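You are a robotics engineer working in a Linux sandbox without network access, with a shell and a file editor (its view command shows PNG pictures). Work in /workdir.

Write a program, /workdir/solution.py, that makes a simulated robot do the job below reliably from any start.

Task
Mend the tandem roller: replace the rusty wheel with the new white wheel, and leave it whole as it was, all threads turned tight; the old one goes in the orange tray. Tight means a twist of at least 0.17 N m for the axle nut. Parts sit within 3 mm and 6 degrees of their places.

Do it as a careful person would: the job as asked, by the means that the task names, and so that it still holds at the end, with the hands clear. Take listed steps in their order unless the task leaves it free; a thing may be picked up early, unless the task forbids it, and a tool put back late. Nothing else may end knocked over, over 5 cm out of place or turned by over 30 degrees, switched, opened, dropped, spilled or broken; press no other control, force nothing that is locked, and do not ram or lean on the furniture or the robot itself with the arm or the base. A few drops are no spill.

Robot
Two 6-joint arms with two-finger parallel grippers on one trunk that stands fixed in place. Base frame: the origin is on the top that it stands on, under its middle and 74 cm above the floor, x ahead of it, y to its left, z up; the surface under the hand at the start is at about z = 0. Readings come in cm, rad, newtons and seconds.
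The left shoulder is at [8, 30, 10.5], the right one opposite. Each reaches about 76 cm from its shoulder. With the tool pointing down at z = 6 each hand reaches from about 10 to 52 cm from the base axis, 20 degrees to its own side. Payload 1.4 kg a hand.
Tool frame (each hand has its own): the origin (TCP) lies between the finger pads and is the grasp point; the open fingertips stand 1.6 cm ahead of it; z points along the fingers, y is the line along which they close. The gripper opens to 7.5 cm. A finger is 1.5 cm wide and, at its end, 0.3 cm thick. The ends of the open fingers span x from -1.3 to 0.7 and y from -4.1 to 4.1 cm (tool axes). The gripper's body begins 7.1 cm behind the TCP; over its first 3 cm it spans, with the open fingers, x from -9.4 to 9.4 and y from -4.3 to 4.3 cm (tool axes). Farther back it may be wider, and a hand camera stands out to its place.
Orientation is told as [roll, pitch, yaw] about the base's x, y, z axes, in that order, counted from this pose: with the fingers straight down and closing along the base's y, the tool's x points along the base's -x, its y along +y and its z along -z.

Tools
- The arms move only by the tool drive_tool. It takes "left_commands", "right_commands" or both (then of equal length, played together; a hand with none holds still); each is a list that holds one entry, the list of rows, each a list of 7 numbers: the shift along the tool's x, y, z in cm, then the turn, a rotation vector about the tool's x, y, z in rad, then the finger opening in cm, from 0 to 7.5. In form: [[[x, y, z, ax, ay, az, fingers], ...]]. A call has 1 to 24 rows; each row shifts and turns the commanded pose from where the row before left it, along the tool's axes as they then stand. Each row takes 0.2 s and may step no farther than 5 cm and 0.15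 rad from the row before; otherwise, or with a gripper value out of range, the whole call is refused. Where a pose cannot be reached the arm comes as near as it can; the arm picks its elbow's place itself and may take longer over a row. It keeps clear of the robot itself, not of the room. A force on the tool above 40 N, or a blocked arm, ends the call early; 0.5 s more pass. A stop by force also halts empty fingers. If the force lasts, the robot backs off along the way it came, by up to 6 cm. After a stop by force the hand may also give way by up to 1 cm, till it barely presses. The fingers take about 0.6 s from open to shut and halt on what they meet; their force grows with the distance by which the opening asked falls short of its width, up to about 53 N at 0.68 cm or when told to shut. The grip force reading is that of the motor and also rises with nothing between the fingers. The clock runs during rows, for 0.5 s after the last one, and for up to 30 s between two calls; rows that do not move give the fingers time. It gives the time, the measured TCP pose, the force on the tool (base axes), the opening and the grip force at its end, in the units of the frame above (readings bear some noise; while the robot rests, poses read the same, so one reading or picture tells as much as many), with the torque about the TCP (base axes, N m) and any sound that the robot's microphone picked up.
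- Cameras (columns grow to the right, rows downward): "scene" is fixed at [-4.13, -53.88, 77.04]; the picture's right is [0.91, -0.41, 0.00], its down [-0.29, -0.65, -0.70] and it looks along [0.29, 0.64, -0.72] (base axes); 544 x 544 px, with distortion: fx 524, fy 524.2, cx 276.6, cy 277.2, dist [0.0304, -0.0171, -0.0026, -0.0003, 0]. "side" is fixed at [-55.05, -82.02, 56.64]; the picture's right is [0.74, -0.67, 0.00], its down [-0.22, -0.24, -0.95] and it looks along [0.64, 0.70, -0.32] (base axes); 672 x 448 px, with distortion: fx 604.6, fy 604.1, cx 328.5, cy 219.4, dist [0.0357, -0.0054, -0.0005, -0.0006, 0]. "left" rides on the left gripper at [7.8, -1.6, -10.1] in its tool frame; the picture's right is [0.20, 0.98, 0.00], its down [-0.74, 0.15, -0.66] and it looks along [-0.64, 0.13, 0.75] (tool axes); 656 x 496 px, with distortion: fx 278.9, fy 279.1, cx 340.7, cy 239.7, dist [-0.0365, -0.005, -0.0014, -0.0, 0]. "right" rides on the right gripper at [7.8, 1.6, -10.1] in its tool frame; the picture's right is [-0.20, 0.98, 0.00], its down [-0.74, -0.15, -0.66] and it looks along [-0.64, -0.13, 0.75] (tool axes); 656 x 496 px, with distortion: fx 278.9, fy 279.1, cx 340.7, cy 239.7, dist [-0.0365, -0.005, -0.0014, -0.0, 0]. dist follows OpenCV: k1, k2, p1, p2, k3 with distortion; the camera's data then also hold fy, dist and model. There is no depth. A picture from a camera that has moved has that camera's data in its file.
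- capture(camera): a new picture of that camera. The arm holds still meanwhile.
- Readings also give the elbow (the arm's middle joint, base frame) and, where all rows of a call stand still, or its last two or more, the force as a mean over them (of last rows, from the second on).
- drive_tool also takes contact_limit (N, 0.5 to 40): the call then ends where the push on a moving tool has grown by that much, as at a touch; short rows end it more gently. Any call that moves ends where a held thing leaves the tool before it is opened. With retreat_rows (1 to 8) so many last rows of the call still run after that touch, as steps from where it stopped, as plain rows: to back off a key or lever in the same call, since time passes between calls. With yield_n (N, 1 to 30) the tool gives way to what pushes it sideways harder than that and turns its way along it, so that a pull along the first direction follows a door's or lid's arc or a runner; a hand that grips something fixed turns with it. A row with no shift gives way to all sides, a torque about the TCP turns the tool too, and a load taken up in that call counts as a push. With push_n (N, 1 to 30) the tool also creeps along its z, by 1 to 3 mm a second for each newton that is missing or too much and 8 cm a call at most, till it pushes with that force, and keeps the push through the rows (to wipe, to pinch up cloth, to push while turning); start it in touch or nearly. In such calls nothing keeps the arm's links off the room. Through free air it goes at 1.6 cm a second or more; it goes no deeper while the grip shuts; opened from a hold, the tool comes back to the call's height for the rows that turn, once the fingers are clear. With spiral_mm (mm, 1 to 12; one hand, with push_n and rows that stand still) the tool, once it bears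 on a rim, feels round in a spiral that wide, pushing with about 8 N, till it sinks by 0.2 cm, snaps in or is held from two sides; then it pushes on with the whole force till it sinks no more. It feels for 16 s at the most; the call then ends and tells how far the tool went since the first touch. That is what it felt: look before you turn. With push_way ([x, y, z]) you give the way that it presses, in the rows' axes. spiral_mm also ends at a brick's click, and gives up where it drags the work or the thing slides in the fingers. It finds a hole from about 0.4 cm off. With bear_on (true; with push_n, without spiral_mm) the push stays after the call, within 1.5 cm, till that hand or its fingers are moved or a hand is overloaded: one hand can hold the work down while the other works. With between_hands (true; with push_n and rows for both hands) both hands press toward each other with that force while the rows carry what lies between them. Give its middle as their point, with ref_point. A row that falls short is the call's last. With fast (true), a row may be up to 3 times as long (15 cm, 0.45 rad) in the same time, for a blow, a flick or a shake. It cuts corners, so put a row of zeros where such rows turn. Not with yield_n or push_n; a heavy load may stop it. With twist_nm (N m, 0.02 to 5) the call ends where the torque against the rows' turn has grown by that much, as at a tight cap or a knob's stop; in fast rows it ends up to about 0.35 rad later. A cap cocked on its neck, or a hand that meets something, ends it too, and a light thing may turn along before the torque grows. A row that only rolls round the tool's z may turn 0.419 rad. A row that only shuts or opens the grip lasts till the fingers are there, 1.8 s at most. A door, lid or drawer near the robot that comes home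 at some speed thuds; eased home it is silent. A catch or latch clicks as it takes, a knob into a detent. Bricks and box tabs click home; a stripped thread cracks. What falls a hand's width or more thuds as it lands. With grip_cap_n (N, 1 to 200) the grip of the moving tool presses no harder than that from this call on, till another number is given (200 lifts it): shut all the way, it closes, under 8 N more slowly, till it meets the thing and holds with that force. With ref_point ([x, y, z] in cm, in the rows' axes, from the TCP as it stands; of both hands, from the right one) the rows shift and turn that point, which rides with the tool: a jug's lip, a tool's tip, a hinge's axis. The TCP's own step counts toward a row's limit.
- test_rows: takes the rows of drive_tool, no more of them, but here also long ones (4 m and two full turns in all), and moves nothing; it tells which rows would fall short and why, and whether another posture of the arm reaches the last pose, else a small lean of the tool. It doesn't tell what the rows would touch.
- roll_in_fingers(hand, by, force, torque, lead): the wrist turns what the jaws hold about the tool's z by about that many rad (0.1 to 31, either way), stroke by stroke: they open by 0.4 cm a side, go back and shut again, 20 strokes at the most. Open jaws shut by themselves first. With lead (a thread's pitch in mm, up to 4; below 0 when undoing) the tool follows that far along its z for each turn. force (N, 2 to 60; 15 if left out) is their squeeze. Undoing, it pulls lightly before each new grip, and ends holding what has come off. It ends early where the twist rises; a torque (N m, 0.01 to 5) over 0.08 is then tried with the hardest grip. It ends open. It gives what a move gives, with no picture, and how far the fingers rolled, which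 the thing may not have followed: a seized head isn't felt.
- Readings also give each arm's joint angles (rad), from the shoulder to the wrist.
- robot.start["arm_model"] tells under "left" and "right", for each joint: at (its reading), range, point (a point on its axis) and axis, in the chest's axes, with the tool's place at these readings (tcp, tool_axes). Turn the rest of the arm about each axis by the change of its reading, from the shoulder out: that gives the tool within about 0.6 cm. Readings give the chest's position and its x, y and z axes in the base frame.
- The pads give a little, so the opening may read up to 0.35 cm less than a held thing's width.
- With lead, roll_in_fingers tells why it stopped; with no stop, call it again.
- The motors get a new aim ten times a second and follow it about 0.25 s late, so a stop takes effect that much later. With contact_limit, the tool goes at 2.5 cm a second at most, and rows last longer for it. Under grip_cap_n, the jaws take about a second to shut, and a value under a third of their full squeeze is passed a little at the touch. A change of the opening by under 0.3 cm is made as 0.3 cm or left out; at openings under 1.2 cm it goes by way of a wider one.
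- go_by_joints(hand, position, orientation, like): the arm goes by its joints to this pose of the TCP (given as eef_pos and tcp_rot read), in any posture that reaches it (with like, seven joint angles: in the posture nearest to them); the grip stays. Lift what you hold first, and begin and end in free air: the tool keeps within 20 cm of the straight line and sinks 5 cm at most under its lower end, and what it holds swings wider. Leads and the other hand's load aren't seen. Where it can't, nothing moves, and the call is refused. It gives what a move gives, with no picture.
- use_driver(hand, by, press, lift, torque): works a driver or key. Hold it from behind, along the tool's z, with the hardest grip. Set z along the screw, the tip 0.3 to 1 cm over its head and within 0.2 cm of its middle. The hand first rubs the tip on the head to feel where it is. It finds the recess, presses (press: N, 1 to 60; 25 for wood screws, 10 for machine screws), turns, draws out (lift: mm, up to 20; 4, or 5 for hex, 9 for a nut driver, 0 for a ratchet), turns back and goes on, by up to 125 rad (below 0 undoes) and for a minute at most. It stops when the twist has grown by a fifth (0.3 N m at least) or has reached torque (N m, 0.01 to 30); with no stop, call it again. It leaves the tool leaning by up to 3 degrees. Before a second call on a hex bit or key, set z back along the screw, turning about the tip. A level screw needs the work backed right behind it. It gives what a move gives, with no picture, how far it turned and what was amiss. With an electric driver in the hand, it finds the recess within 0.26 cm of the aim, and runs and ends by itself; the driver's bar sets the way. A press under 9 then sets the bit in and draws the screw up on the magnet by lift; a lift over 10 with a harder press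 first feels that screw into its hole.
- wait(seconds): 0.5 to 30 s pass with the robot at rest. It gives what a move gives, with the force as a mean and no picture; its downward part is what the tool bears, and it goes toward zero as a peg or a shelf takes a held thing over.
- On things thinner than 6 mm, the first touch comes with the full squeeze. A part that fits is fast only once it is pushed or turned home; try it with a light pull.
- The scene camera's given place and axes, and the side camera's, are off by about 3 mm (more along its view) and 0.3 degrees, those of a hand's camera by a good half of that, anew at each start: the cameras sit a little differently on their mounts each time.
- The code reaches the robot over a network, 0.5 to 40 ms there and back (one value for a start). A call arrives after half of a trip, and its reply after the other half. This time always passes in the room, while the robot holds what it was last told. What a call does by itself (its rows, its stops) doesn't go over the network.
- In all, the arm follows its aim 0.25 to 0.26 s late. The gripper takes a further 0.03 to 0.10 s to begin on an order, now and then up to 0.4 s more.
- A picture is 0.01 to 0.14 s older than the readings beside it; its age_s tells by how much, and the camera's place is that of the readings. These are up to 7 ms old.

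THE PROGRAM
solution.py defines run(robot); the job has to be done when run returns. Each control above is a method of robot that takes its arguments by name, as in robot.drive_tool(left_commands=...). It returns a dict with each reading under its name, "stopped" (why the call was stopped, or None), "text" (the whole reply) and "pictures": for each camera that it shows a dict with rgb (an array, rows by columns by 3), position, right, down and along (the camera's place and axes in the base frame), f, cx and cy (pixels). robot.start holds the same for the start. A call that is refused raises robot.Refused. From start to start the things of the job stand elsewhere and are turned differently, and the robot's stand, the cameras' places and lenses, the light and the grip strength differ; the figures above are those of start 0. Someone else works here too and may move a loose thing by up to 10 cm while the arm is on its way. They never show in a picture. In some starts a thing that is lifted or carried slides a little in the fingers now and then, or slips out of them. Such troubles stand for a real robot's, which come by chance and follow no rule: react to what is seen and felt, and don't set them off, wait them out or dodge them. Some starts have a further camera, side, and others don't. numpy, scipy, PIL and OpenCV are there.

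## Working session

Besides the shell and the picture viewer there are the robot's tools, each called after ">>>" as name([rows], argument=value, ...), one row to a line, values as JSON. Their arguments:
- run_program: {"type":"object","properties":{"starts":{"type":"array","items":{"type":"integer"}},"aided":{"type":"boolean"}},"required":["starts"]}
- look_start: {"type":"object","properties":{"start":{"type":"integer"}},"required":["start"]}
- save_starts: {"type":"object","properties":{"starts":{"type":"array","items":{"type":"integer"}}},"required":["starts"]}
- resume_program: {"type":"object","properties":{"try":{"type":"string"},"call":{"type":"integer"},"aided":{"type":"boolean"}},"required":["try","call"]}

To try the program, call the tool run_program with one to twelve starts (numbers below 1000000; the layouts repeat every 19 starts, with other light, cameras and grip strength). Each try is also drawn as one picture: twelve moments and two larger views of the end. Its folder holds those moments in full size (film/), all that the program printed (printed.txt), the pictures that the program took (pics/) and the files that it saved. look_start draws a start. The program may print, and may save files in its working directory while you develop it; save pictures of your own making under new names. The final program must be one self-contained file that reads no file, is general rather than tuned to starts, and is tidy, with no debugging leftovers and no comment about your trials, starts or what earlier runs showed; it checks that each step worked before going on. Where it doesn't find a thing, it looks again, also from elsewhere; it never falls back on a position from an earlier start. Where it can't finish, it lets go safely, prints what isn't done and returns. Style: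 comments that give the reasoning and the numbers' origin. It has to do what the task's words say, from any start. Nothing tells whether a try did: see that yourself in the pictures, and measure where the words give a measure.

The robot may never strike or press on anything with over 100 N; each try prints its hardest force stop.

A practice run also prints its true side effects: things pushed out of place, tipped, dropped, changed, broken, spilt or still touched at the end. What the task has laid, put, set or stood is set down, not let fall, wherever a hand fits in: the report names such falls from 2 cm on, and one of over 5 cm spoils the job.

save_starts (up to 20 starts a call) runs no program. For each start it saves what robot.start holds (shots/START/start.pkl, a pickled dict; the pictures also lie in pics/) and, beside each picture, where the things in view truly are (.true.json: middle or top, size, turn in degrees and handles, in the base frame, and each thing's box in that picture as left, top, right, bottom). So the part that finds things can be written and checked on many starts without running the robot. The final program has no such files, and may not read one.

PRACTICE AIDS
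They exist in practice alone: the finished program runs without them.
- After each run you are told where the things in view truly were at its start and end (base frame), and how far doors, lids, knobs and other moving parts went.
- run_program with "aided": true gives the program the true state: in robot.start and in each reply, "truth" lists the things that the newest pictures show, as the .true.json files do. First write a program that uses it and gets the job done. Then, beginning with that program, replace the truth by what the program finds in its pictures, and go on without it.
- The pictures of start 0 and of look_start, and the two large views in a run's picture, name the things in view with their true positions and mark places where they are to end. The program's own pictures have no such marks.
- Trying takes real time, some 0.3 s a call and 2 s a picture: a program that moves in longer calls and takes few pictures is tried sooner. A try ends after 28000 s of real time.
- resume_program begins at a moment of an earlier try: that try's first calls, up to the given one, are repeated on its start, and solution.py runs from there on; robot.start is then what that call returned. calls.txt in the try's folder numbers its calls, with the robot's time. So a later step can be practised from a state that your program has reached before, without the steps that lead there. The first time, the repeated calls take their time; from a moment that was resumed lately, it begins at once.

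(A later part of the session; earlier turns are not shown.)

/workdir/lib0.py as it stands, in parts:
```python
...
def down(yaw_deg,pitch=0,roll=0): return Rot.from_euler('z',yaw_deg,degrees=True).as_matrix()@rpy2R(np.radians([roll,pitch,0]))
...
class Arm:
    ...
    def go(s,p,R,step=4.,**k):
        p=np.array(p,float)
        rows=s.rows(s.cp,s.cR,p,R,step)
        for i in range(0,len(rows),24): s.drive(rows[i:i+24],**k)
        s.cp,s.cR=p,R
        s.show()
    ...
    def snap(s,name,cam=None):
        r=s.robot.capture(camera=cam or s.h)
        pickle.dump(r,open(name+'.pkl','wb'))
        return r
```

>>> run_program(starts=[0], aided=true)

```text
start 0: the program ran to its end; ended at 19 s after 22 calls; force stops 0; side effects: none; picture: runs/002_start0/film.png
truly, at the start (base frame, cm): white wheel middle [32.8, 4.6, 2.4], turned -90.0 degrees; white wheel middle [18.0, 23.2, 0.8], turned -49.0 degrees; side plate middle [33.5, 1.0, 4.1], turned -90.0 degrees; axle nut middle [32.8, 4.6, 4.2], turned -90.0 degrees; axle nut middle [32.8, -2.6, 4.2], turned -90.0 degrees; rusty wheel middle [32.8, -2.6, 2.4], turned -90.0 degrees; orange tray top [32.8, -22.5, 0.4], turned -90.0 degrees; orange tray middle [32.8, -22.5, 1.5], turned -90.0 degrees; plate gasket middle [35.8, -43.5, 2.0], turned 0.0 degrees; parts board middle [33.8, -46.5, 0.9], turned -90.0 degrees; plate nut middle [22.0, -40.7, 1.5], turned -90.0 degrees; backplate middle [35.8, -50.7, 2.1], turned 0.0 degrees; plate nut middle [22.0, -46.3, 1.5], turned -90.0 degrees; thumb turn middle [22.0, -52.1, 1.9], turned -90.0 degrees; leaflet middle [59.7, 1.9, 13.3], turned -90.0 degrees; door offcut middle [37.8, -69.0, 3.2], turned -90.0 degrees
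truly, at the end (base frame, cm): white wheel middle [32.8, 4.6, 2.4], turned -90.0 degrees; white wheel middle [18.0, 23.2, 0.8], turned -49.0 degrees; side plate middle [33.5, 1.0, 4.1], turned -90.0 degrees; axle nut middle [32.8, 4.6, 4.2], turned -90.0 degrees; axle nut middle [32.8, -2.6, 4.2], turned -90.0 degrees; rusty wheel middle [32.8, -2.6, 2.4], turned -90.0 degrees; orange tray top [32.8, -22.5, 0.4], turned -90.0 degrees; orange tray middle [32.8, -22.5, 1.5], turned -90.0 degrees; plate nut middle [22.0, -40.7, 1.5], turned -90.0 degrees; plate gasket middle [35.8, -43.5, 2.0], turned 0.0 degrees; parts board middle [33.8, -46.5, 0.9], turned -90.0 degrees; plate nut middle [22.0, -46.3, 1.5], turned -90.0 degrees; leaflet middle [59.7, 1.9, 13.3], turned -90.0 degrees; backplate middle [35.8, -50.7, 2.1], turned 0.0 degrees; thumb turn middle [22.0, -52.1, 1.9], turned -90.0 degrees
lbow: [16.0, -26.29, 35.41]
right hand out of reach, approached as far as the arm can: row 5 (row 5: joint 4 at its end (1 is at the shoulder); short by 3.5 cm and 0.0 rad)
right joints allow a turn about the tool's z of: [1.745, -2.443]
chest position: [0.01, -0.0, 10.49]
chest axes: [[1.0, 0.0, 0.0], [0.0, 1.0, 0.0], [0.0, 0.0, 1.0]]
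dict_keys(['stopped', 'text', 'time_s', 'left_eef_pos', 'left_tcp_rot', 'left_wrist_force', 'left_wrist_torque', 'left_gripper_width', 'left_grasp_force', 'left_joint angles', 'left_elbow', 'right_eef_pos', 'right_tcp_rot', 'right_wrist_force', 'right_wrist_torque', 'right_gripper_width', 'right_grasp_force', 'right_joint angles', 'right_elbow', 'right hand out of reach, approached as far as the arm can', "right joints allow a turn about the tool's z of", 'chest position', 'chest axes', 'truth', 'pictures'])
zero right t 2.3 cmd [ 33. -15.  18.] err [ 1.37 -2.83 -2.19] rot [0.28 1.49 0.4 ] F [-0.8, -0.2, -2.4] T [0.07, -0.04, 0.06] w 7.51 0.0 None []
zero right t 3.1 cmd [ 33. -15.  18.] err [ 1.37 -2.83 -2.18] rot [0.28 1.49 0.4 ] F [0.4, -0.2, -2.9] T [0.06, -0.03, 0.03] w 7.51 0.1 None []
 right t 3.8 cmd [33.  1. 18.] err [  1.15 -16.13  -1.33] rot [ 1.04 -0.79  1.04] F [-3.4, -2.4, -1.7] T [0.0, 0.0, 0.07] w 7.51 0.1 None []
taken dict_keys(['stopped', 'text', 'taken', 'truth', 'pictures'])
 right t 4.8 cmd [33.  1. 10.] err [  0.57 -16.2   -1.13] rot [-0.01  1.49  0.4 ] F [1.5, 0.4, 0.1] T [-0.01, 0.06, 0.05] w 7.51 0.0 None []
 right t 5.8 cmd [30.  -2.6  8. ] err [  1.03 -15.67  -1.53] rot [ 0.01  1.49 -0.8 ] F [3.4, 2.0, 0.9] T [0.04, 0.06, 0.01] w 7.51 0.1 None []
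 right t 8.7 cmd [32.8 -2.6  8. ] err [  1.28 -15.9   -1.83] rot [ 0.3   0.57 -2.68] F [3.1, 1.2, 1.0] T [-0.02, 0.01, 0.0] w 7.51 0.0 None []
 right t 10.9 cmd [32.8 -2.6  8. ] err [  1.26 -15.67  -1.71] rot [ 0.17  0.7  -4.18] F [3.2, 1.6, 0.4] T [0.04, 0.06, -0.05] w 7.51 0.0 None []
 right t 14.4 cmd [32.8 -2.6  8. ] err [  1.21 -15.77  -1.43] rot [ 0.89 -0.74 -0.88] F [-3.7, -0.7, -1.1] T [0.03, -0.05, 0.07] w 7.51 0.1 None []
 right t 16.6 cmd [32.8  1.  18. ] err [  1.29 -15.85  -1.62] rot [ 0.01  1.31 -0.52] F [2.5, 0.1, 1.7] T [-0.05, 0.1, 0.06] w 7.51 0.1 None []
 right t 17.8 cmd [42.  1. 18.] err [  0.45 -16.56  -2.18] rot [ 0.55  1.78 -2.9 ] F [-3.6, -1.5, -1.5] T [-0.02, 0.08, 0.01] w 7.51 0.1 None []
 right t 19.3 cmd [30.  1.  6.] err [  1.15 -16.06  -2.32] rot [-1.45  2.48 -1.27] F [1.7, 2.1, 0.5] T [-0.01, 0.03, 0.08] w 7.51 0.1 None []
```

```bash
cd /workdir; ls runs/002_start0 runs/002_start0/*/; head -32 runs/002_start0/printed.txt; cat runs/002_start0/calls.txt | cut -c1-200
```

```text
runs/002_start0:
a.pkl
b.pkl
c.pkl
calls.txt
d.pkl
e.pkl
f.pkl
film
film.png
g.pkl
h.pkl
i.pkl
pics
printed.txt
s.pkl
solution.py

runs/002_start0/film/:
00_0s.png
01_0s.png
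02_6s.png
03_6s.png
04_11s.png
05_11s.png
06_17s.png
07_17s.png
08_19s.png
09_19s.png
10_19s.png
11_19s.png

runs/002_start0/pics/:
000_left.json
000_left.png
000_right.json
000_right.png
000_scene.json
000_scene.png
000_side.json
000_side.png
005_right.json
005_right.png
007_right.json
007_right.png
010_right.json
010_right.png
012_right.json
012_right.png
015_right.json
015_right.png
017_right.json
017_right.png
020_right.json
020_right.png
022_right.json
022_right.png
024_right.json
024_right.png
025_scene.json
025_scene.png
 right t 1.6 cmd [ 33. -15.  18.] err [ 1.37 -2.84 -2.2 ] rot [0.28 1.61 0.74] F [0.4, -0.1, -2.6] T [0.06, -0.02, 0.04] w 7.51 0.1 None []
time_s: 1.6
left_eef_pos: [39.77, 29.45, 11.39]
left_tcp_rot: [-0.01, 0.012, 0.005]
left_wrist_force: [-0.4, 0.3, -0.2]
left_wrist_torque: [-0.03, -0.01, -0.01]
left_gripper_width: 7.51
left_grasp_force: 0.0
left_joint angles: [0.009, 0.44, 0.0, 1.333, 1.381, 1.56, 0.014]
left_elbow: [19.2, 29.89, 34.4]
right_eef_pos: [34.37, -17.84, 15.8]
right_tcp_rot: [0.005, 0.028, 0.013]
right_wrist_force: [0.4, -0.1, -2.6]
right_wrist_torque: [0.06, -0.02, 0.04]
right_gripper_width: 7.51
right_grasp_force: 0.1
right_joint angles: [0.349, 0.335, 0.0, 1.306, 1.524, 1.557, 0.339]
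right_elbow: [16.0, -26.29, 35.41]
right hand out of reach, approached as far as the arm can: row 5 (row 5: joint 4 at its end (1 is at the shoulder); short by 3.5 cm and 0.0 rad)
right joints allow a turn about the tool's z of: [1.745, -2.443]
chest position: [0.01, -0.0, 10.49]
chest axes: [[1.0, 0.0, 0.0], [0.0, 1.0, 0.0], [0.0, 0.0, 1.0]]
dict_keys(['stopped', 'text', 'time_s', 'left_eef_pos', 'left_tcp_rot', 'left_wrist_force', 'left_wrist_torque', 'left_gripper_width', 'left_grasp_force', 'left_joint angles', 'left_elbow', 'right_eef_pos', 'right_tcp_rot', 'right_wrist_force', 'right_wrist_torque', 'right_gripper_width', 'right_grasp_force', 'right_joint angles', 'right_elbow', 'right hand out of reach, approached as far as the arm can', "right joints allow a turn about the tool's z of", 'chest position', 'chest axes', 'truth', 'pictures'])
zero right t 2.3 cmd [ 33. -15.  18.] err [ 1.37 -2.83 -2.19] rot [0.28 1.49 0.4 ] F [-0.8, -0.2, -2.4] T [0.07, -0.04, 0.06] w 7.51 0.0 None []
zero right t 3.1 cmd [ 33. -15.  18.] err [ 1.37 -2.83 -2.18] rot [0.28 1.49 0.4 ] F [0.4, -0.2, -2.9] T [0.06, -0.03, 0.03] w 7.51 0.1 None []
 right t 3.8 cmd [33.  1. 18.] err [  1.15 -16.13  -1.33] rot [ 1.04 -0.79  1.04] F [-3.4, -2.4, -1.7] T [0.0, 0.0, 0.07] w 7.51 0.1 None []
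taken dict_keys(['stopped', 'text', 'taken', 'truth', 'pictures'])
 right t 4.8 cmd [33.  1. 10.] err [  0.57 -16.2   -1.13] rot [-0.01  1.49  0.4 ] F [1.5, 0.4, 0.1] T [-0.01, 0.06, 0.05] w 7.51 0.0 None []
 right t 5.8 cmd [30.  -2.6  8. ] err [  1.03 -15.67  -1.53] rot [ 0.01  1.49 -0.8 ] F [3.4, 2.0, 0.9] T [0.04, 0.06, 0.01] w 7.51 0.1 None []
 right t 8.7 cmd [32.8 -2.6  8. ] err [  1.28 -15.9   -1.83] rot [ 0.3   0.57 -2.68] F [3.1, 1.2, 1.0] T [-0.02, 0.01, 0.0] w 7.51 0.0 None []
 right t 10.9 cmd [32.8 -2.6  8. ] err [  1.26 -15.67  -1.71] rot [ 0.17  0.7  -4.18] F [3.2, 1.6, 0.4] T [0.04, 0.06, -0.05] w 7.51 0.0 None []
 right t 14.4 cmd [32.8 -2.6  8. ] err [  1.21 -15.77  -1.43] rot [ 0.89 -0.74 -0.88] F [-3.7, -0.7, -1.1] T [0.03, -0.05, 0.07] w 7.51 0.1 None []
1 1.6 s drive_tool
2 2.3 s drive_tool
3 3.1 s drive_tool
4 3.8 s drive_tool
5 3.8 s capture
6 4.8 s drive_tool
7 4.8 s capture
8 5.8 s drive_tool
9 5.8 s capture
10 8.7 s drive_tool
11 8.8 s capture
12 10.9 s drive_tool
13 10.9 s capture
14 14.4 s drive_tool
15 14.4 s capture
16 16.6 s drive_tool
17 16.6 s capture
18 17.8 s drive_tool
19 17.8 s capture
20 19.3 s drive_tool
21 19.4 s capture
22 19.4 s capture
```

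```bash
cd /workdir; cat > kin.py <<'EOF'
import numpy as np, pickle
from scipy.spatial.transform import Rotation as Rot
from lib0 import *
class Kin:
    def __init__(s,start,h):
        m=start['arm_model'][h]; s.idx=[i for i in range(7) if np.linalg.norm(m['axis'][i])>.5]
        s.at=np.array(m['at'])[s.idx]; s.rng=np.array(m['range'])[s.idx]
        c=np.array(start['chest position'])
        s.pt=np.array(m['point'])[s.idx]+c; s.ax=np.array(m['axis'])[s.idx]; s.ax/=np.linalg.norm(s.ax,axis=1)[:,None]
        s.tcp=np.array(m['tcp'])+c; s.Rt=np.array(m['tool_axes']).T
    def fk(s,q):
        R=np.eye(3);t=np.zeros(3);P=[];A=[]
        for i in range(6):
            P.append(R@s.pt[i]+t);A.append(R@s.ax[i])
            Ri=cv2.Rodrigues(s.ax[i]*(q[i]-s.at[i]))[0]
            t=t+R@(s.pt[i]-Ri@s.pt[i]);R=R@Ri
        p=R@s.tcp+t;P=np.array(P);A=np.array(A)
        return p,R@s.Rt,np.vstack([np.cross(A,p-P).T,A.T]),P
    def ik(s,p,R,q=None):
        q=s.at.copy() if q is None else q.copy()
        for _ in range(60):
            pp,RR,J,_=s.fk(q); e=np.r_[p-pp,Rot.from_matrix(R@RR.T).as_rotvec()]
            if np.abs(e).max()<1e-4: break
            d=np.linalg.lstsq(J,e,rcond=None)[0]; q+=d*min(1,.3/np.abs(d).max())
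        m=np.minimum(q-s.rng[:,0],s.rng[:,1]-q)
        return q,(m.min() if np.abs(e).max()<1e-2 else -9),m.argmin()
if __name__=='__main__':
    st=pickle.load(open('shots/0/start.pkl','rb')); K=Kin(st,'right')
    for pitch in (0,-10,-20):
      print('pitch',pitch)
      for r in range(6,60,3):
        zs=[z for z in np.arange(0,45,.5) if K.ik(np.array([6+r,-30,z]),down(0,pitch))[1]>0.0]
        print(r,(min(zs),max(zs)) if zs else None,end='; ')
      print()
EOF
python3 kin.py
```

```text
pitch 0
6 (np.float64(0.0), np.float64(12.0)); 9 (np.float64(0.0), np.float64(14.0)); 12 (np.float64(0.0), np.float64(15.5)); 15 (np.float64(0.0), np.float64(16.5)); 18 (np.float64(0.0), np.float64(17.5)); 21 (np.float64(0.0), np.float64(17.5)); 24 (np.float64(0.0), np.float64(17.5)); 27 (np.float64(0.0), np.float64(17.5)); 30 (np.float64(0.0), np.float64(16.5)); 33 (np.float64(0.0), np.float64(15.5)); 36 (np.float64(0.0), np.float64(14.0)); 39 (np.float64(0.0), np.float64(12.0)); 42 (np.float64(0.0), np.float64(9.0)); 45 (np.float64(0.0), np.float64(5.0)); 48 None; 51 None; 54 None; 57 None; 
pitch -10
6 (np.float64(0.0), np.float64(13.0)); 9 (np.float64(0.0), np.float64(16.0)); 12 (np.float64(0.0), np.float64(18.0)); 15 (np.float64(0.0), np.float64(19.5)); 18 (np.float64(0.0), np.float64(20.5)); 21 (np.float64(0.0), np.float64(21.0)); 24 (np.float64(0.0), np.float64(21.5)); 27 (np.float64(0.0), np.float64(21.5)); 30 (np.float64(0.0), np.float64(21.0)); 33 (np.float64(0.0), np.float64(20.5)); 36 (np.float64(0.0), np.float64(19.5)); 39 (np.float64(0.0), np.float64(17.5)); 42 (np.float64(0.0), np.float64(15.5)); 45 (np.float64(0.0), np.float64(12.5)); 48 (np.float64(0.0), np.float64(8.5)); 51 (np.float64(0.0), np.float64(1.5)); 54 None; 57 None; 
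pitch -20
6 (np.float64(0.0), np.float64(14.5)); 9 (np.float64(0.0), np.float64(18.0)); 12 (np.float64(0.0), np.float64(21.0)); 15 (np.float64(0.0), np.float64(22.5)); 18 (np.float64(0.0), np.float64(24.0)); 21 (np.float64(0.0), np.float64(25.0)); 24 (np.float64(0.0), np.float64(25.5)); 27 (np.float64(0.0), np.float64(26.0)); 30 (np.float64(0.0), np.float64(25.5)); 33 (np.float64(0.0), np.float64(25.5)); 36 (np.float64(0.0), np.float64(24.5)); 39 (np.float64(0.0), np.float64(23.0)); 42 (np.float64(0.0), np.float64(21.5)); 45 (np.float64(0.0), np.float64(19.0)); 48 (np.float64(0.0), np.float64(16.0)); 51 (np.float64(0.0), np.float64(11.5)); 54 (np.float64(0.0), np.float64(5.5)); 57 None; 
```

```bash
cd /workdir; cat lib0.py > solution.py; cat >> solution.py <<'EOF'
def run(robot):
    A=Arm(robot,'right'); L=Arm(robot,'left')
    A.go([30,-5,13],down(0)); A.snap('a')
    A.go([32.8,-2.6,9],down(0)); A.snap('b')
    A.go([32.8,-2.6,9],down(90)); A.snap('c')
    A.go([32.8,-2.6,9],down(150)); A.snap('d')
    A.go([32.8,-2.6,9],down(45)); A.snap('e')
    A.go([33,1,14],down(0,-30)); A.snap('f')
    A.go([42,1,14],down(0,-45)); A.snap('g')
    A.go([28,1,8],down(0,-40)); A.snap('h')
    A.go([28,1,5],down(0,-50)); A.snap('i')
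    A.go([28,-20,12],down(0)); 
    L.go([32.8,4.6,9],down(-45)); L.snap('j')
    L.go([32.8,4.6,9],down(-90)); L.snap('k')
    L.go([32.8,4.6,9],down(-150)); L.snap('l')
    L.go([20,23,9],down(0)); L.snap('m')
    A.snap('s','scene')
EOF
```

```text
(no output)
```

>>> run_program(starts=[0], aided=true)

```text
start 0: the program ran to its end; ended at 29 s after 28 calls; force stops 0; side effects: none; picture: runs/003_start0/film.png
truly, at the start (base frame, cm): white wheel middle [32.8, 4.6, 2.4], turned -90.0 degrees; white wheel middle [18.0, 23.2, 0.8], turned -49.0 degrees; side plate middle [33.5, 1.0, 4.1], turned -90.0 degrees; axle nut middle [32.8, 4.6, 4.2], turned -90.0 degrees; axle nut middle [32.8, -2.6, 4.2], turned -90.0 degrees; rusty wheel middle [32.8, -2.6, 2.4], turned -90.0 degrees; orange tray top [32.8, -22.5, 0.4], turned -90.0 degrees; orange tray middle [32.8, -22.5, 1.5], turned -90.0 degrees; plate gasket middle [35.8, -43.5, 2.0], turned 0.0 degrees; parts board middle [33.8, -46.5, 0.9], turned -90.0 degrees; plate nut middle [22.0, -40.7, 1.5], turned -90.0 degrees; backplate middle [35.8, -50.7, 2.1], turned 0.0 degrees; plate nut middle [22.0, -46.3, 1.5], turned -90.0 degrees; thumb turn middle [22.0, -52.1, 1.9], turned -90.0 degrees; leaflet middle [59.7, 1.9, 13.3], turned -90.0 degrees; door offcut middle [37.8, -69.0, 3.2], turned -90.0 degrees
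truly, at the end (base frame, cm): white wheel middle [32.8, 4.6, 2.4], turned -90.0 degrees; white wheel middle [18.0, 23.2, 0.8], turned -49.0 degrees; side plate middle [33.5, 1.0, 4.1], turned -90.0 degrees; axle nut middle [32.8, 4.6, 4.2], turned -90.0 degrees; axle nut middle [32.8, -2.6, 4.2], turned -90.0 degrees; rusty wheel middle [32.8, -2.6, 2.4], turned -90.0 degrees; orange tray top [32.8, -22.5, 0.4], turned -90.0 degrees; orange tray middle [32.8, -22.5, 1.5], turned -90.0 degrees; plate nut middle [22.0, -40.7, 1.5], turned -90.0 degrees; plate gasket middle [35.8, -43.5, 2.0], turned 0.0 degrees; plate nut middle [22.0, -46.3, 1.5], turned -90.0 degrees; parts board middle [33.8, -46.5, 0.9], turned -90.0 degrees; backplate middle [35.8, -50.7, 2.1], turned 0.0 degrees; thumb turn middle [22.0, -52.1, 1.9], turned -90.0 degrees; leaflet middle [59.7, 1.9, 13.3], turned -90.0 degrees
 right t 2.0 cmd [30. -5. 13.] err [-0.12  0.04  0.09] rot [ 1.38 -0.26  2.01] F [-3.6, -2.9, -2.9] T [0.03, -0.03, 0.05] w 7.51 0.1 None []
 right t 3.0 cmd [32.8 -2.6  9. ] err [-0.57 -0.34  0.06] rot [-0.18  0.86  0.57] F [-3.6, -4.0, -1.8] T [0.0, 0.02, 0.09] w 7.51 0.0 None []
 right t 6.0 cmd [32.8 -2.6  9. ] err [-0.13 -0.1  -0.83] rot [-1.18  1.4  -2.29] F [4.1, 5.9, 0.1] T [-0.03, 0.05, -0.03] w 7.51 0.1 None []
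 right t 8.1 cmd [32.8 -2.6  9. ] err [-0.06 -0.28 -0.61] rot [-0.86  1.12 -2.46] F [3.2, 4.0, 0.8] T [-0.04, 0.07, -0.03] w 7.51 0.1 None []
 right t 11.5 cmd [32.8 -2.6  9. ] err [-0.2   0.07  0.4 ] rot [ 0.69 -0.27  2.5 ] F [-5.4, -4.7, -1.8] T [0.07, 0.0, 0.05] w 7.51 0.1 None []
 right t 13.5 cmd [33.  1. 14.] err [-0.29  0.05 -0.67] rot [-1.    1.9   2.16] F [3.2, 3.2, 1.6] T [-0.01, 0.05, 0.05] w 7.51 0.0 None []
 right t 14.7 cmd [42.  1. 14.] err [-0.57  0.28  0.71] rot [ 1.36  0.98 -0.34] F [0.8, 1.3, 1.6] T [0.01, 0.06, 0.01] w 7.51 0.1 None []
 right t 16.1 cmd [28.  1.  8.] err [-0.14  0.22 -0.56] rot [-1.41  1.46  1.86] F [1.0, 4.9, 0.3] T [0.03, 0.03, 0.08] w 7.51 0.2 None []
 right t 17.1 cmd [28.  1.  5.] err [-0.21 -0.28 -0.45] rot [-1.08  1.91  0.56] F [1.0, 3.0, 0.4] T [-0.05, 0.14, 0.02] w 7.51 0.2 None []
 right t 19.1 cmd [ 28. -20.  12.] err [ 0.44  0.16 -0.27] rot [-0.44 -2.4  -1.96] F [-3.9, -1.3, -2.4] T [0.0, -0.03, -0.08] w 7.51 0.1 None []
 left t 21.1 cmd [32.8  4.6  9. ] err [-0.16 -0.3   0.24] rot [-1.21 -0.25  0.7 ] F [-4.1, 2.6, -1.8] T [0.02, -0.07, 0.01] w 7.51 0.3 None []
 left t 22.8 cmd [32.8  4.6  9. ] err [ 0.    0.   -0.71] rot [0.89 1.34 2.41] F [3.5, -3.8, 0.5] T [0.0, 0.06, 0.05] w 7.51 0.2 None []
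 left t 25.0 cmd [32.8  4.6  9. ] err [ 0.01  0.19 -0.46] rot [0.76 1.07 2.57] F [3.6, -3.8, 1.5] T [0.05, 0.06, 0.02] w 7.51 0.1 None []
 left t 29.4 cmd [20. 23.  9.] err [ 0.52 -0.15  0.18] rot [-0.53 -0.68 -1.84] F [1.8, -1.3, 0.6] T [-0.04, -0.04, -0.05] w 7.51 0.0 None []
```

```bash
cd /workdir; cat > mont.py <<'EOF'
import sys,pickle,cv2,numpy as np
def load(f):
    if f.endswith('.pkl'):
        r=pickle.load(open(f,'rb')); return list(r['pictures'].values())[0]['rgb'][:,:,::-1].copy()
    return cv2.imread(f)
def mont(ims,out,cols=2):
    h=max(i.shape[0] for i in ims);w=max(i.shape[1] for i in ims)
    ims=[cv2.copyMakeBorder(i,0,h-i.shape[0],0,w-i.shape[1],0) for i in ims]
    while len(ims)%cols: ims.append(ims[0]*0)
    cv2.imwrite(out,np.vstack([np.hstack(ims[i:i+cols]) for i in range(0,len(ims),cols)]))
if __name__=='__main__':
    ims=[]
    for f in sys.argv[3:]:
        im=load(f); cv2.putText(im,f.split('/')[-1],(5,im.shape[0]-8),0,0.6,(0,255,255),2); ims.append(im)
    mont(ims,sys.argv[1],int(sys.argv[2]))
EOF
R=runs/003_start0; python3 mont.py tmp/a.png 2 $R/{a,b,c,d}.pkl; python3 mont.py tmp/b.png 2 $R/{f,g,h,i}.pkl; python3 mont.py tmp/c.png 2 $R/{j,k,l,m}.pkl
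```

```text
(no output)
```

View /workdir/tmp/a.png

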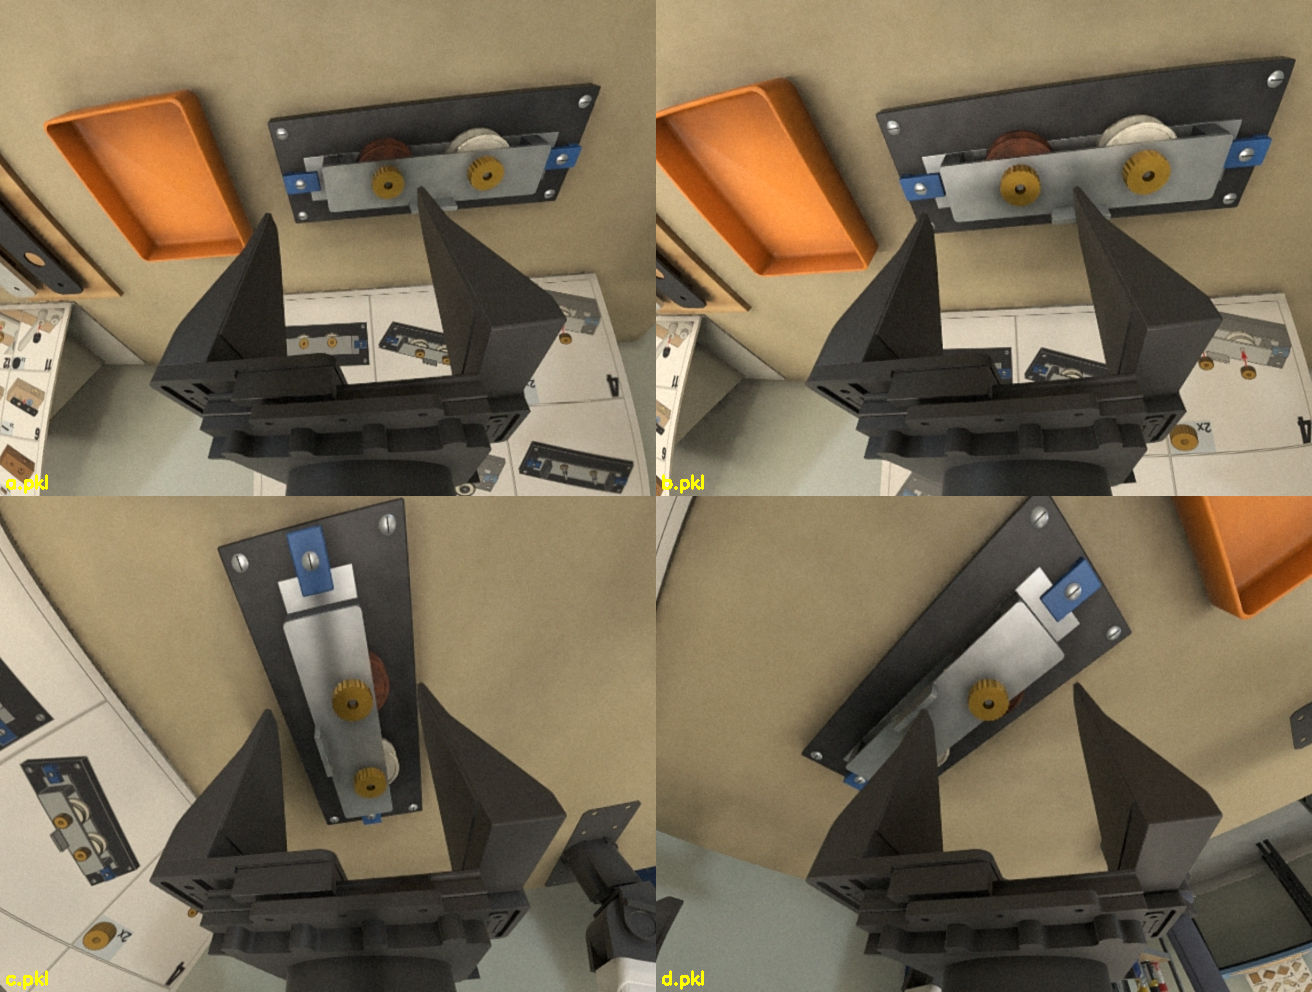

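View /workdir/tmp/b.png

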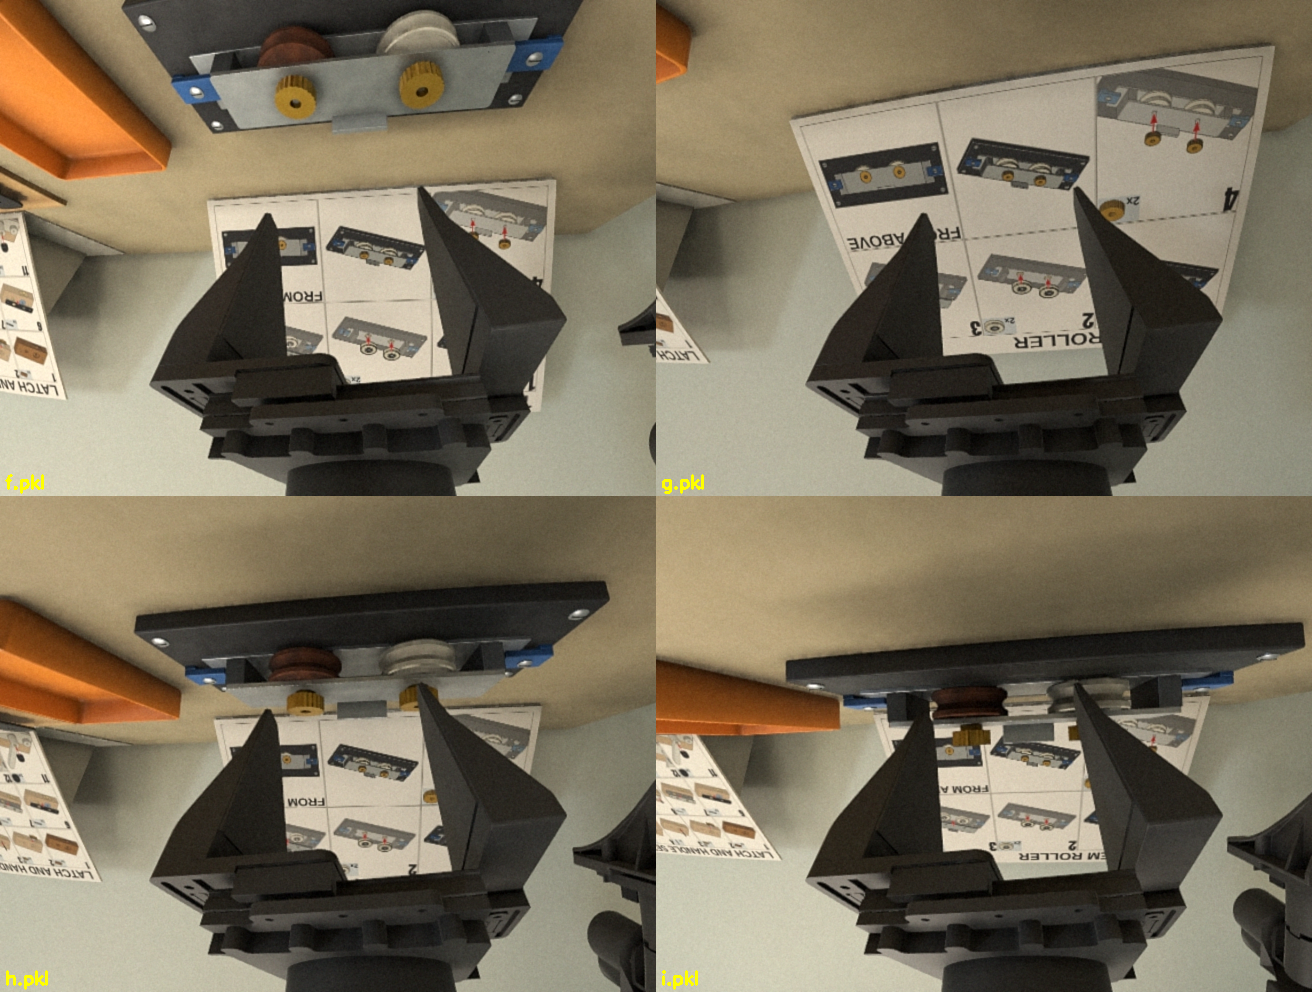

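View /workdir/tmp/c.png

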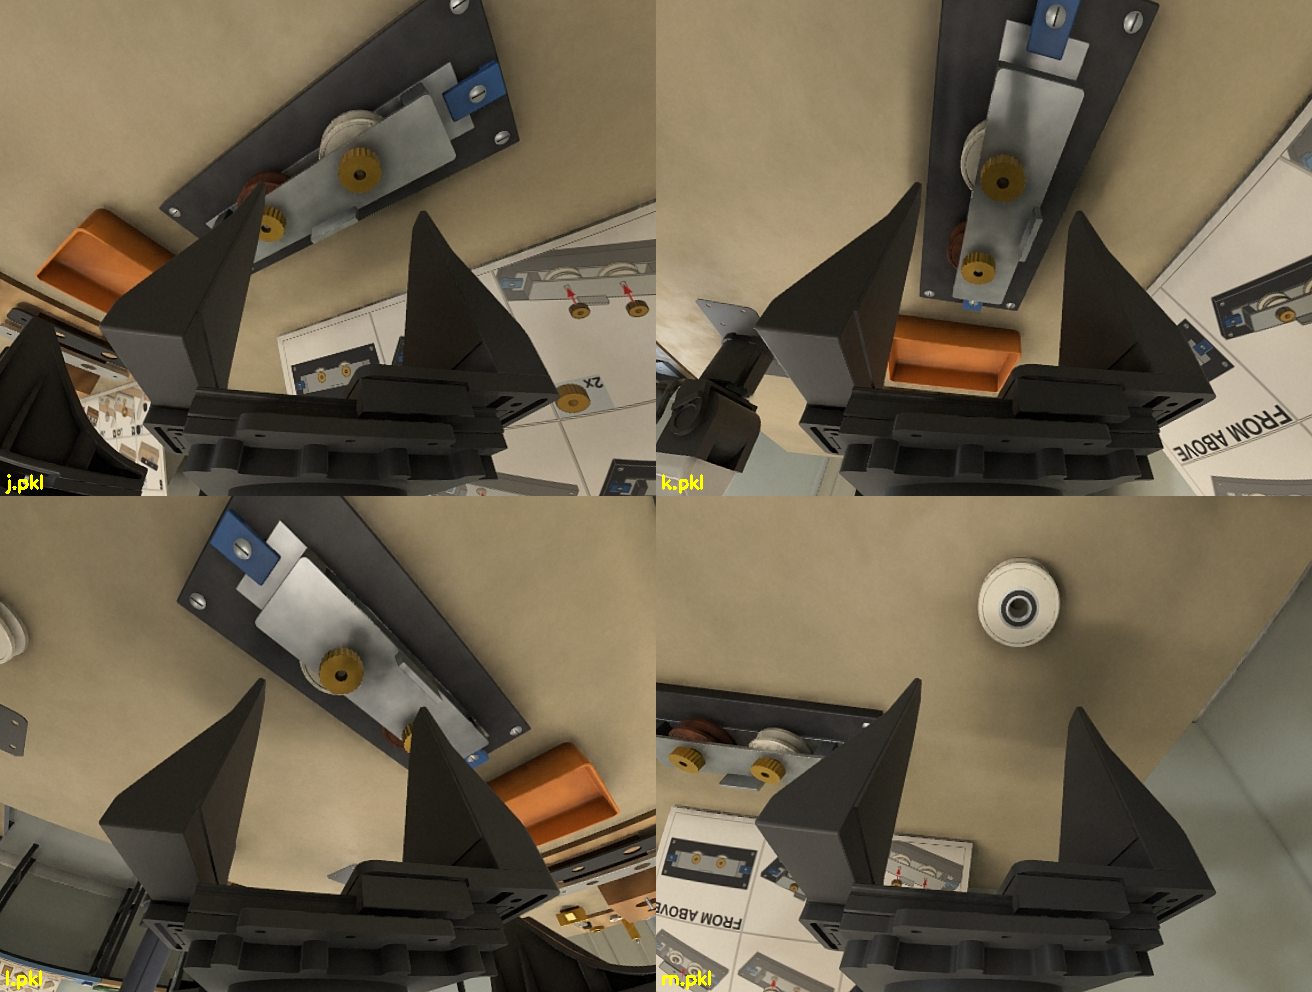

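```bash
cd /workdir; cat > crop.py <<'EOF'
import sys,cv2
from mont import *
def crop(f,x0,y0,x1,y1,k,grid=True,gam=0.75):
    im=load(f) if isinstance(f,str) else f
    im=((im[y0:y1,x0:x1]/255.)**gam*255).astype('uint8')
    im=cv2.resize(im,None,fx=k,fy=k,interpolation=cv2.INTER_CUBIC)
    if grid:
        for x in range((x0+19)//20*20,x1,20):
            X=int((x-x0+.5)*k); cv2.line(im,(X,0),(X,8),(0,255,255),1); cv2.putText(im,str(x),(X-12,20),0,0.4,(0,255,255),1)
        for y in range((y0+19)//20*20,y1,20):
            Y=int((y-y0+.5)*k); cv2.line(im,(0,Y),(8,Y),(0,255,255),1); cv2.putText(im,str(y),(10,Y+4),0,0.4,(0,255,255),1)
    return im
EOF
python3 -c "
from crop import *
R='runs/003_start0/'
mont([crop(R+'b.pkl',210,45,650,245,3),crop(R+'h.pkl',160,95,600,235,3)],'tmp/a.png',1)
mont([crop(R+'c.pkl',200,0,440,340,3),crop(R+'l.pkl',170,0,440,290,3)],'tmp/b.png',2)
"
```

```text
(no output)
```

View /workdir/tmp/a.png

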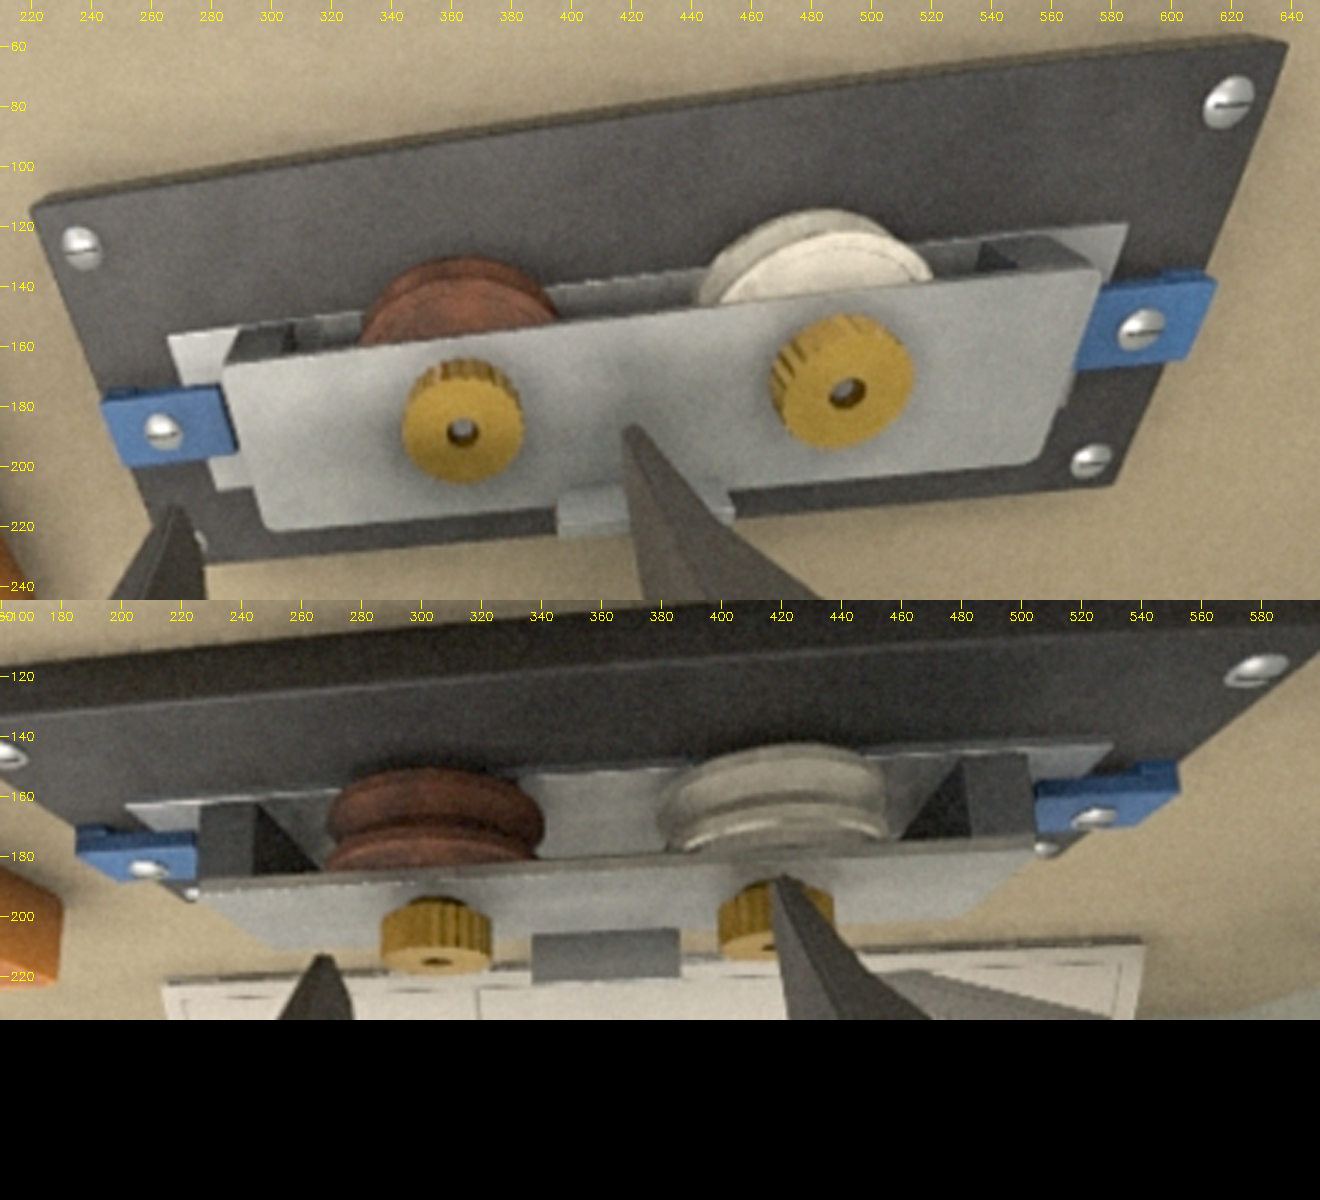

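View /workdir/tmp/b.png

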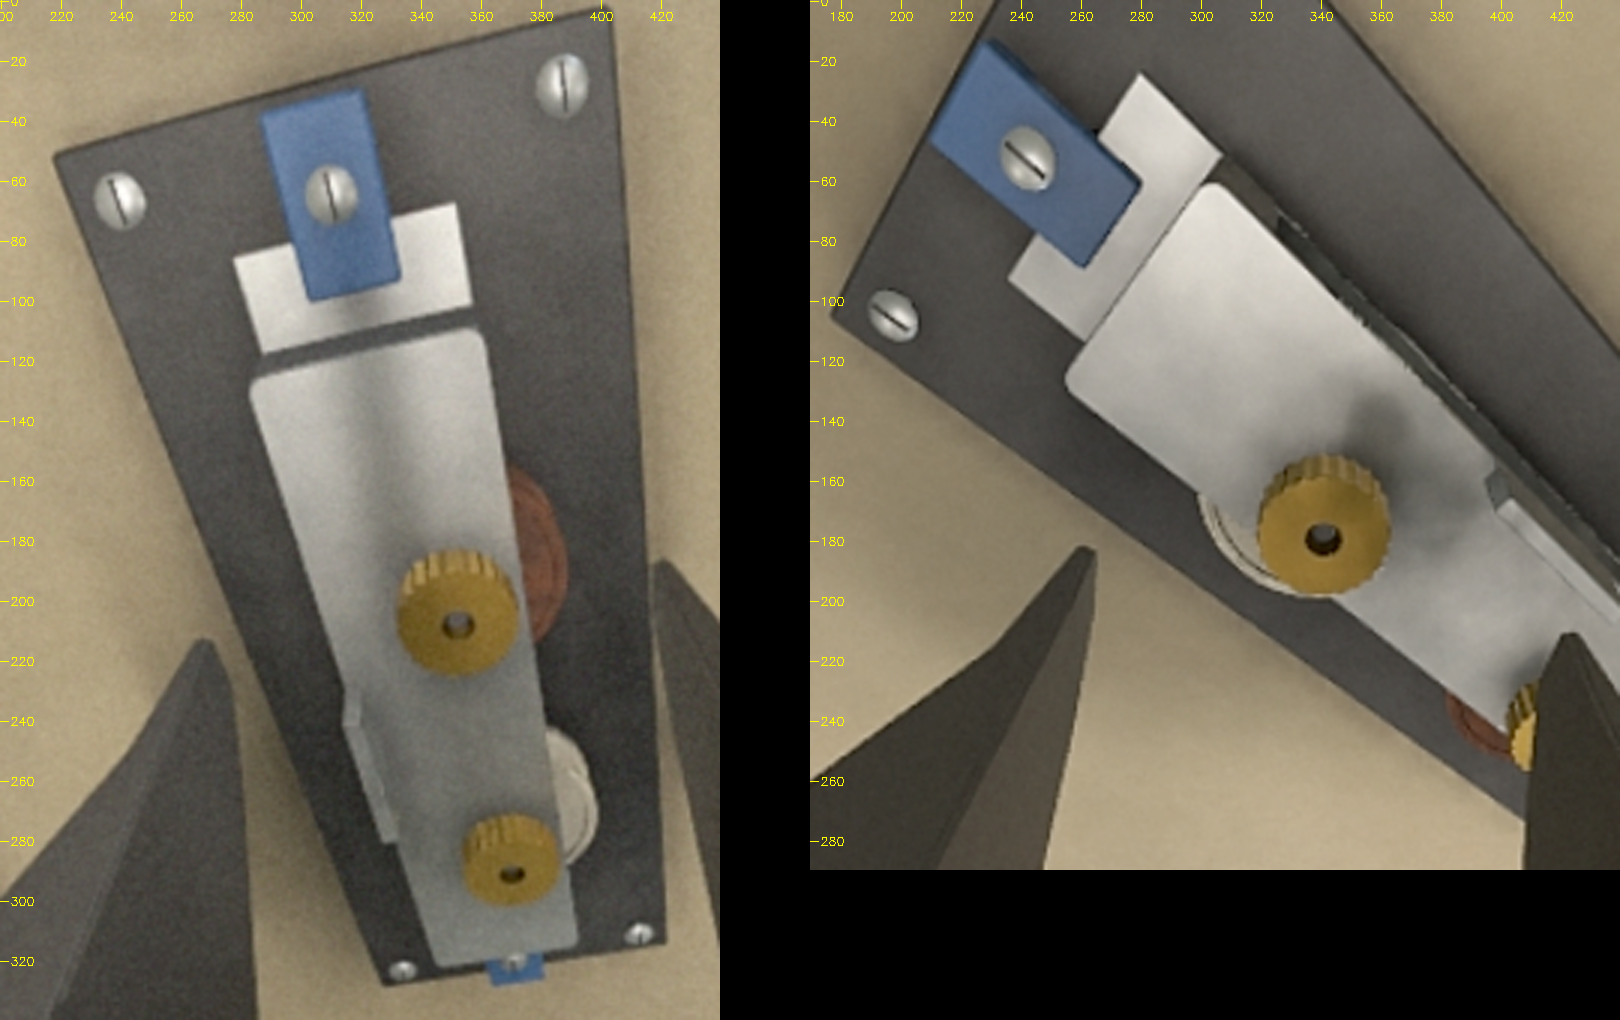

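```bash
cd /workdir; cat > ba0.py <<'EOF'
import pickle,numpy as np,cv2
from scipy.optimize import least_squares
from scipy.spatial.transform import Rotation as Rot
def pic(f): return list(pickle.load(open(f,'rb'))['pictures'].values())[0]
names=dict(x0=-4.5,x1=5.5,bl=13,bz=1.2,ins=1.2,sz=1.35,cx=.7,cw=.9,cy0=9.5,cy1=13,cz=1.8,csy=11,csz=2,px0=-1.4,px1=2.8,pl=10.5,pz=1.5)
def pts(v):
    g=type('g',(),dict(zip(names,v)))
    P={}
    for n,s in (('r',-1),('l',1)):
        P['bn'+n]=(g.x0,s*g.bl,g.bz);P['bf'+n]=(g.x1,s*g.bl,g.bz);P['Bn'+n]=(g.x0,s*g.bl,0)
        P['sn'+n]=(g.x0+g.ins,s*(g.bl-g.ins),g.sz);P['sf'+n]=(g.x1-g.ins,s*(g.bl-g.ins),g.sz);P['sc'+n]=(g.cx,s*g.csy,g.csz)
        P['pn'+n]=(g.px0,s*g.pl,g.pz);P['pf'+n]=(g.px1,s*g.pl,g.pz);P['n'+n]=(0,s*3.6,4.9)
        P['con'+n]=(g.cx-g.cw,s*g.cy1,g.cz);P['cof'+n]=(g.cx+g.cw,s*g.cy1,g.cz);P['cin'+n]=(g.cx-g.cw,s*g.cy0,g.cz);P['cif'+n]=(g.cx+g.cw,s*g.cy0,g.cz)
    return P
R='runs/003_start0/'
obs={'b':((210,45,0,0),dict(bnr=(32,208),bnl=(1288,45),bfl=(1115,484),Bnr=(50,193),Bnl=(1250,35),snr=(82,247),snl=(1229,102),sfl=(1091,461),scr=(163,431),scl=(1141,329),pnr=(168,336),pnl=(1127,224),pfr=(217,490),nr=(463,430),nl=(847,391),conr=(102,400),cofr=(126,467),cifr=(238,454),conl=(1216,280),cofl=(1186,360))),
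'c':((200,0,0,0),dict(bfr=(53,158),bfl=(384,987),bnl=(666,943),sfr=(120,200),snr=(562,86),scr=(332,195),sfl=(403,970),snl=(639,934),pfr=(234,259),pnr=(456,203),cofr=(261,117),conr=(362,90),cifr=(308,302),cinr=(401,279),nr=(458,624),nl=(512,874))),
'h':((160,95,0,600),dict(snl=(1256,670),scr=(148,868),scl=(1095,816),pnr=(126,803),pnl=(1111,744),nr=(436,961),sfl=(1046,849))),
'l':((170,0,810,0),dict(bnl=(831,314),snl=(894,315),scl=(1028,158),pnl=(1008,279),pfl=(1141,73),conl=(931,139),cinl=(1085,267),cifl=(1139,186),nl=(1323,538)))}
O=np.array([32.8,1,0])
C={k:pic(R+k+'.pkl') for k in obs}
def res(x):
    P=pts(x[:len(names)]);out=[]
    for i,(k,(c,o)) in enumerate(obs.items()):
        p=C[k];d=x[len(names)+6*i:][:6]
        Rc=Rot.from_rotvec(d[:3]).as_matrix()@np.array([p['right'],p['down'],p['along']]).T
        X=(np.array([P[n] for n in o])+O-p['position']-d[3:])@Rc
        uv=cv2.projectPoints(X,np.zeros(3),np.zeros(3),np.array([[p['f'],0,p['cx']],[0,p['fy'],p['cy']],[0,0,1]]),p['dist'])[0][:,0]
        out.append((uv-((np.array(list(o.values()))-c[2:])/3+c[:2]-.5)).ravel())
    return np.concatenate(out)
s=least_squares(res,np.r_[list(names.values()),np.zeros(6*len(obs))])
print({n:round(float(v),2) for n,v in zip(names,s.x)},np.std(s.fun),np.abs(s.fun).max())
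for d in s.x[len(names):].reshape(-1,6): print(np.degrees(d[:3]).round(2),d[3:].round(2))
EOF
python3 ba0.py
```

```text
{'x0': -4.44, 'x1': 5.46, 'bl': 12.51, 'bz': 1.1, 'ins': 0.93, 'sz': 1.26, 'cx': 0.72, 'cw': 0.88, 'cy0': 9.29, 'cy1': 12.23, 'cz': 1.89, 'csy': 10.88, 'csz': 2.04, 'px0': -1.38, 'px1': 2.82, 'pl': 10.23, 'pz': 1.44} 0.34305645727208073 1.23641149468898
[-2.68  1.46  2.6 ] [ 0.04 -0.59  0.27]
[-2.56  0.98  1.93] [ 1.01 -0.72  0.44]
[-5.28 -0.16  1.3 ] [-0.01 -0.95 -0.78]
[-2.   -0.65 -0.9 ] [-0.36 -0.21 -0.33]
```

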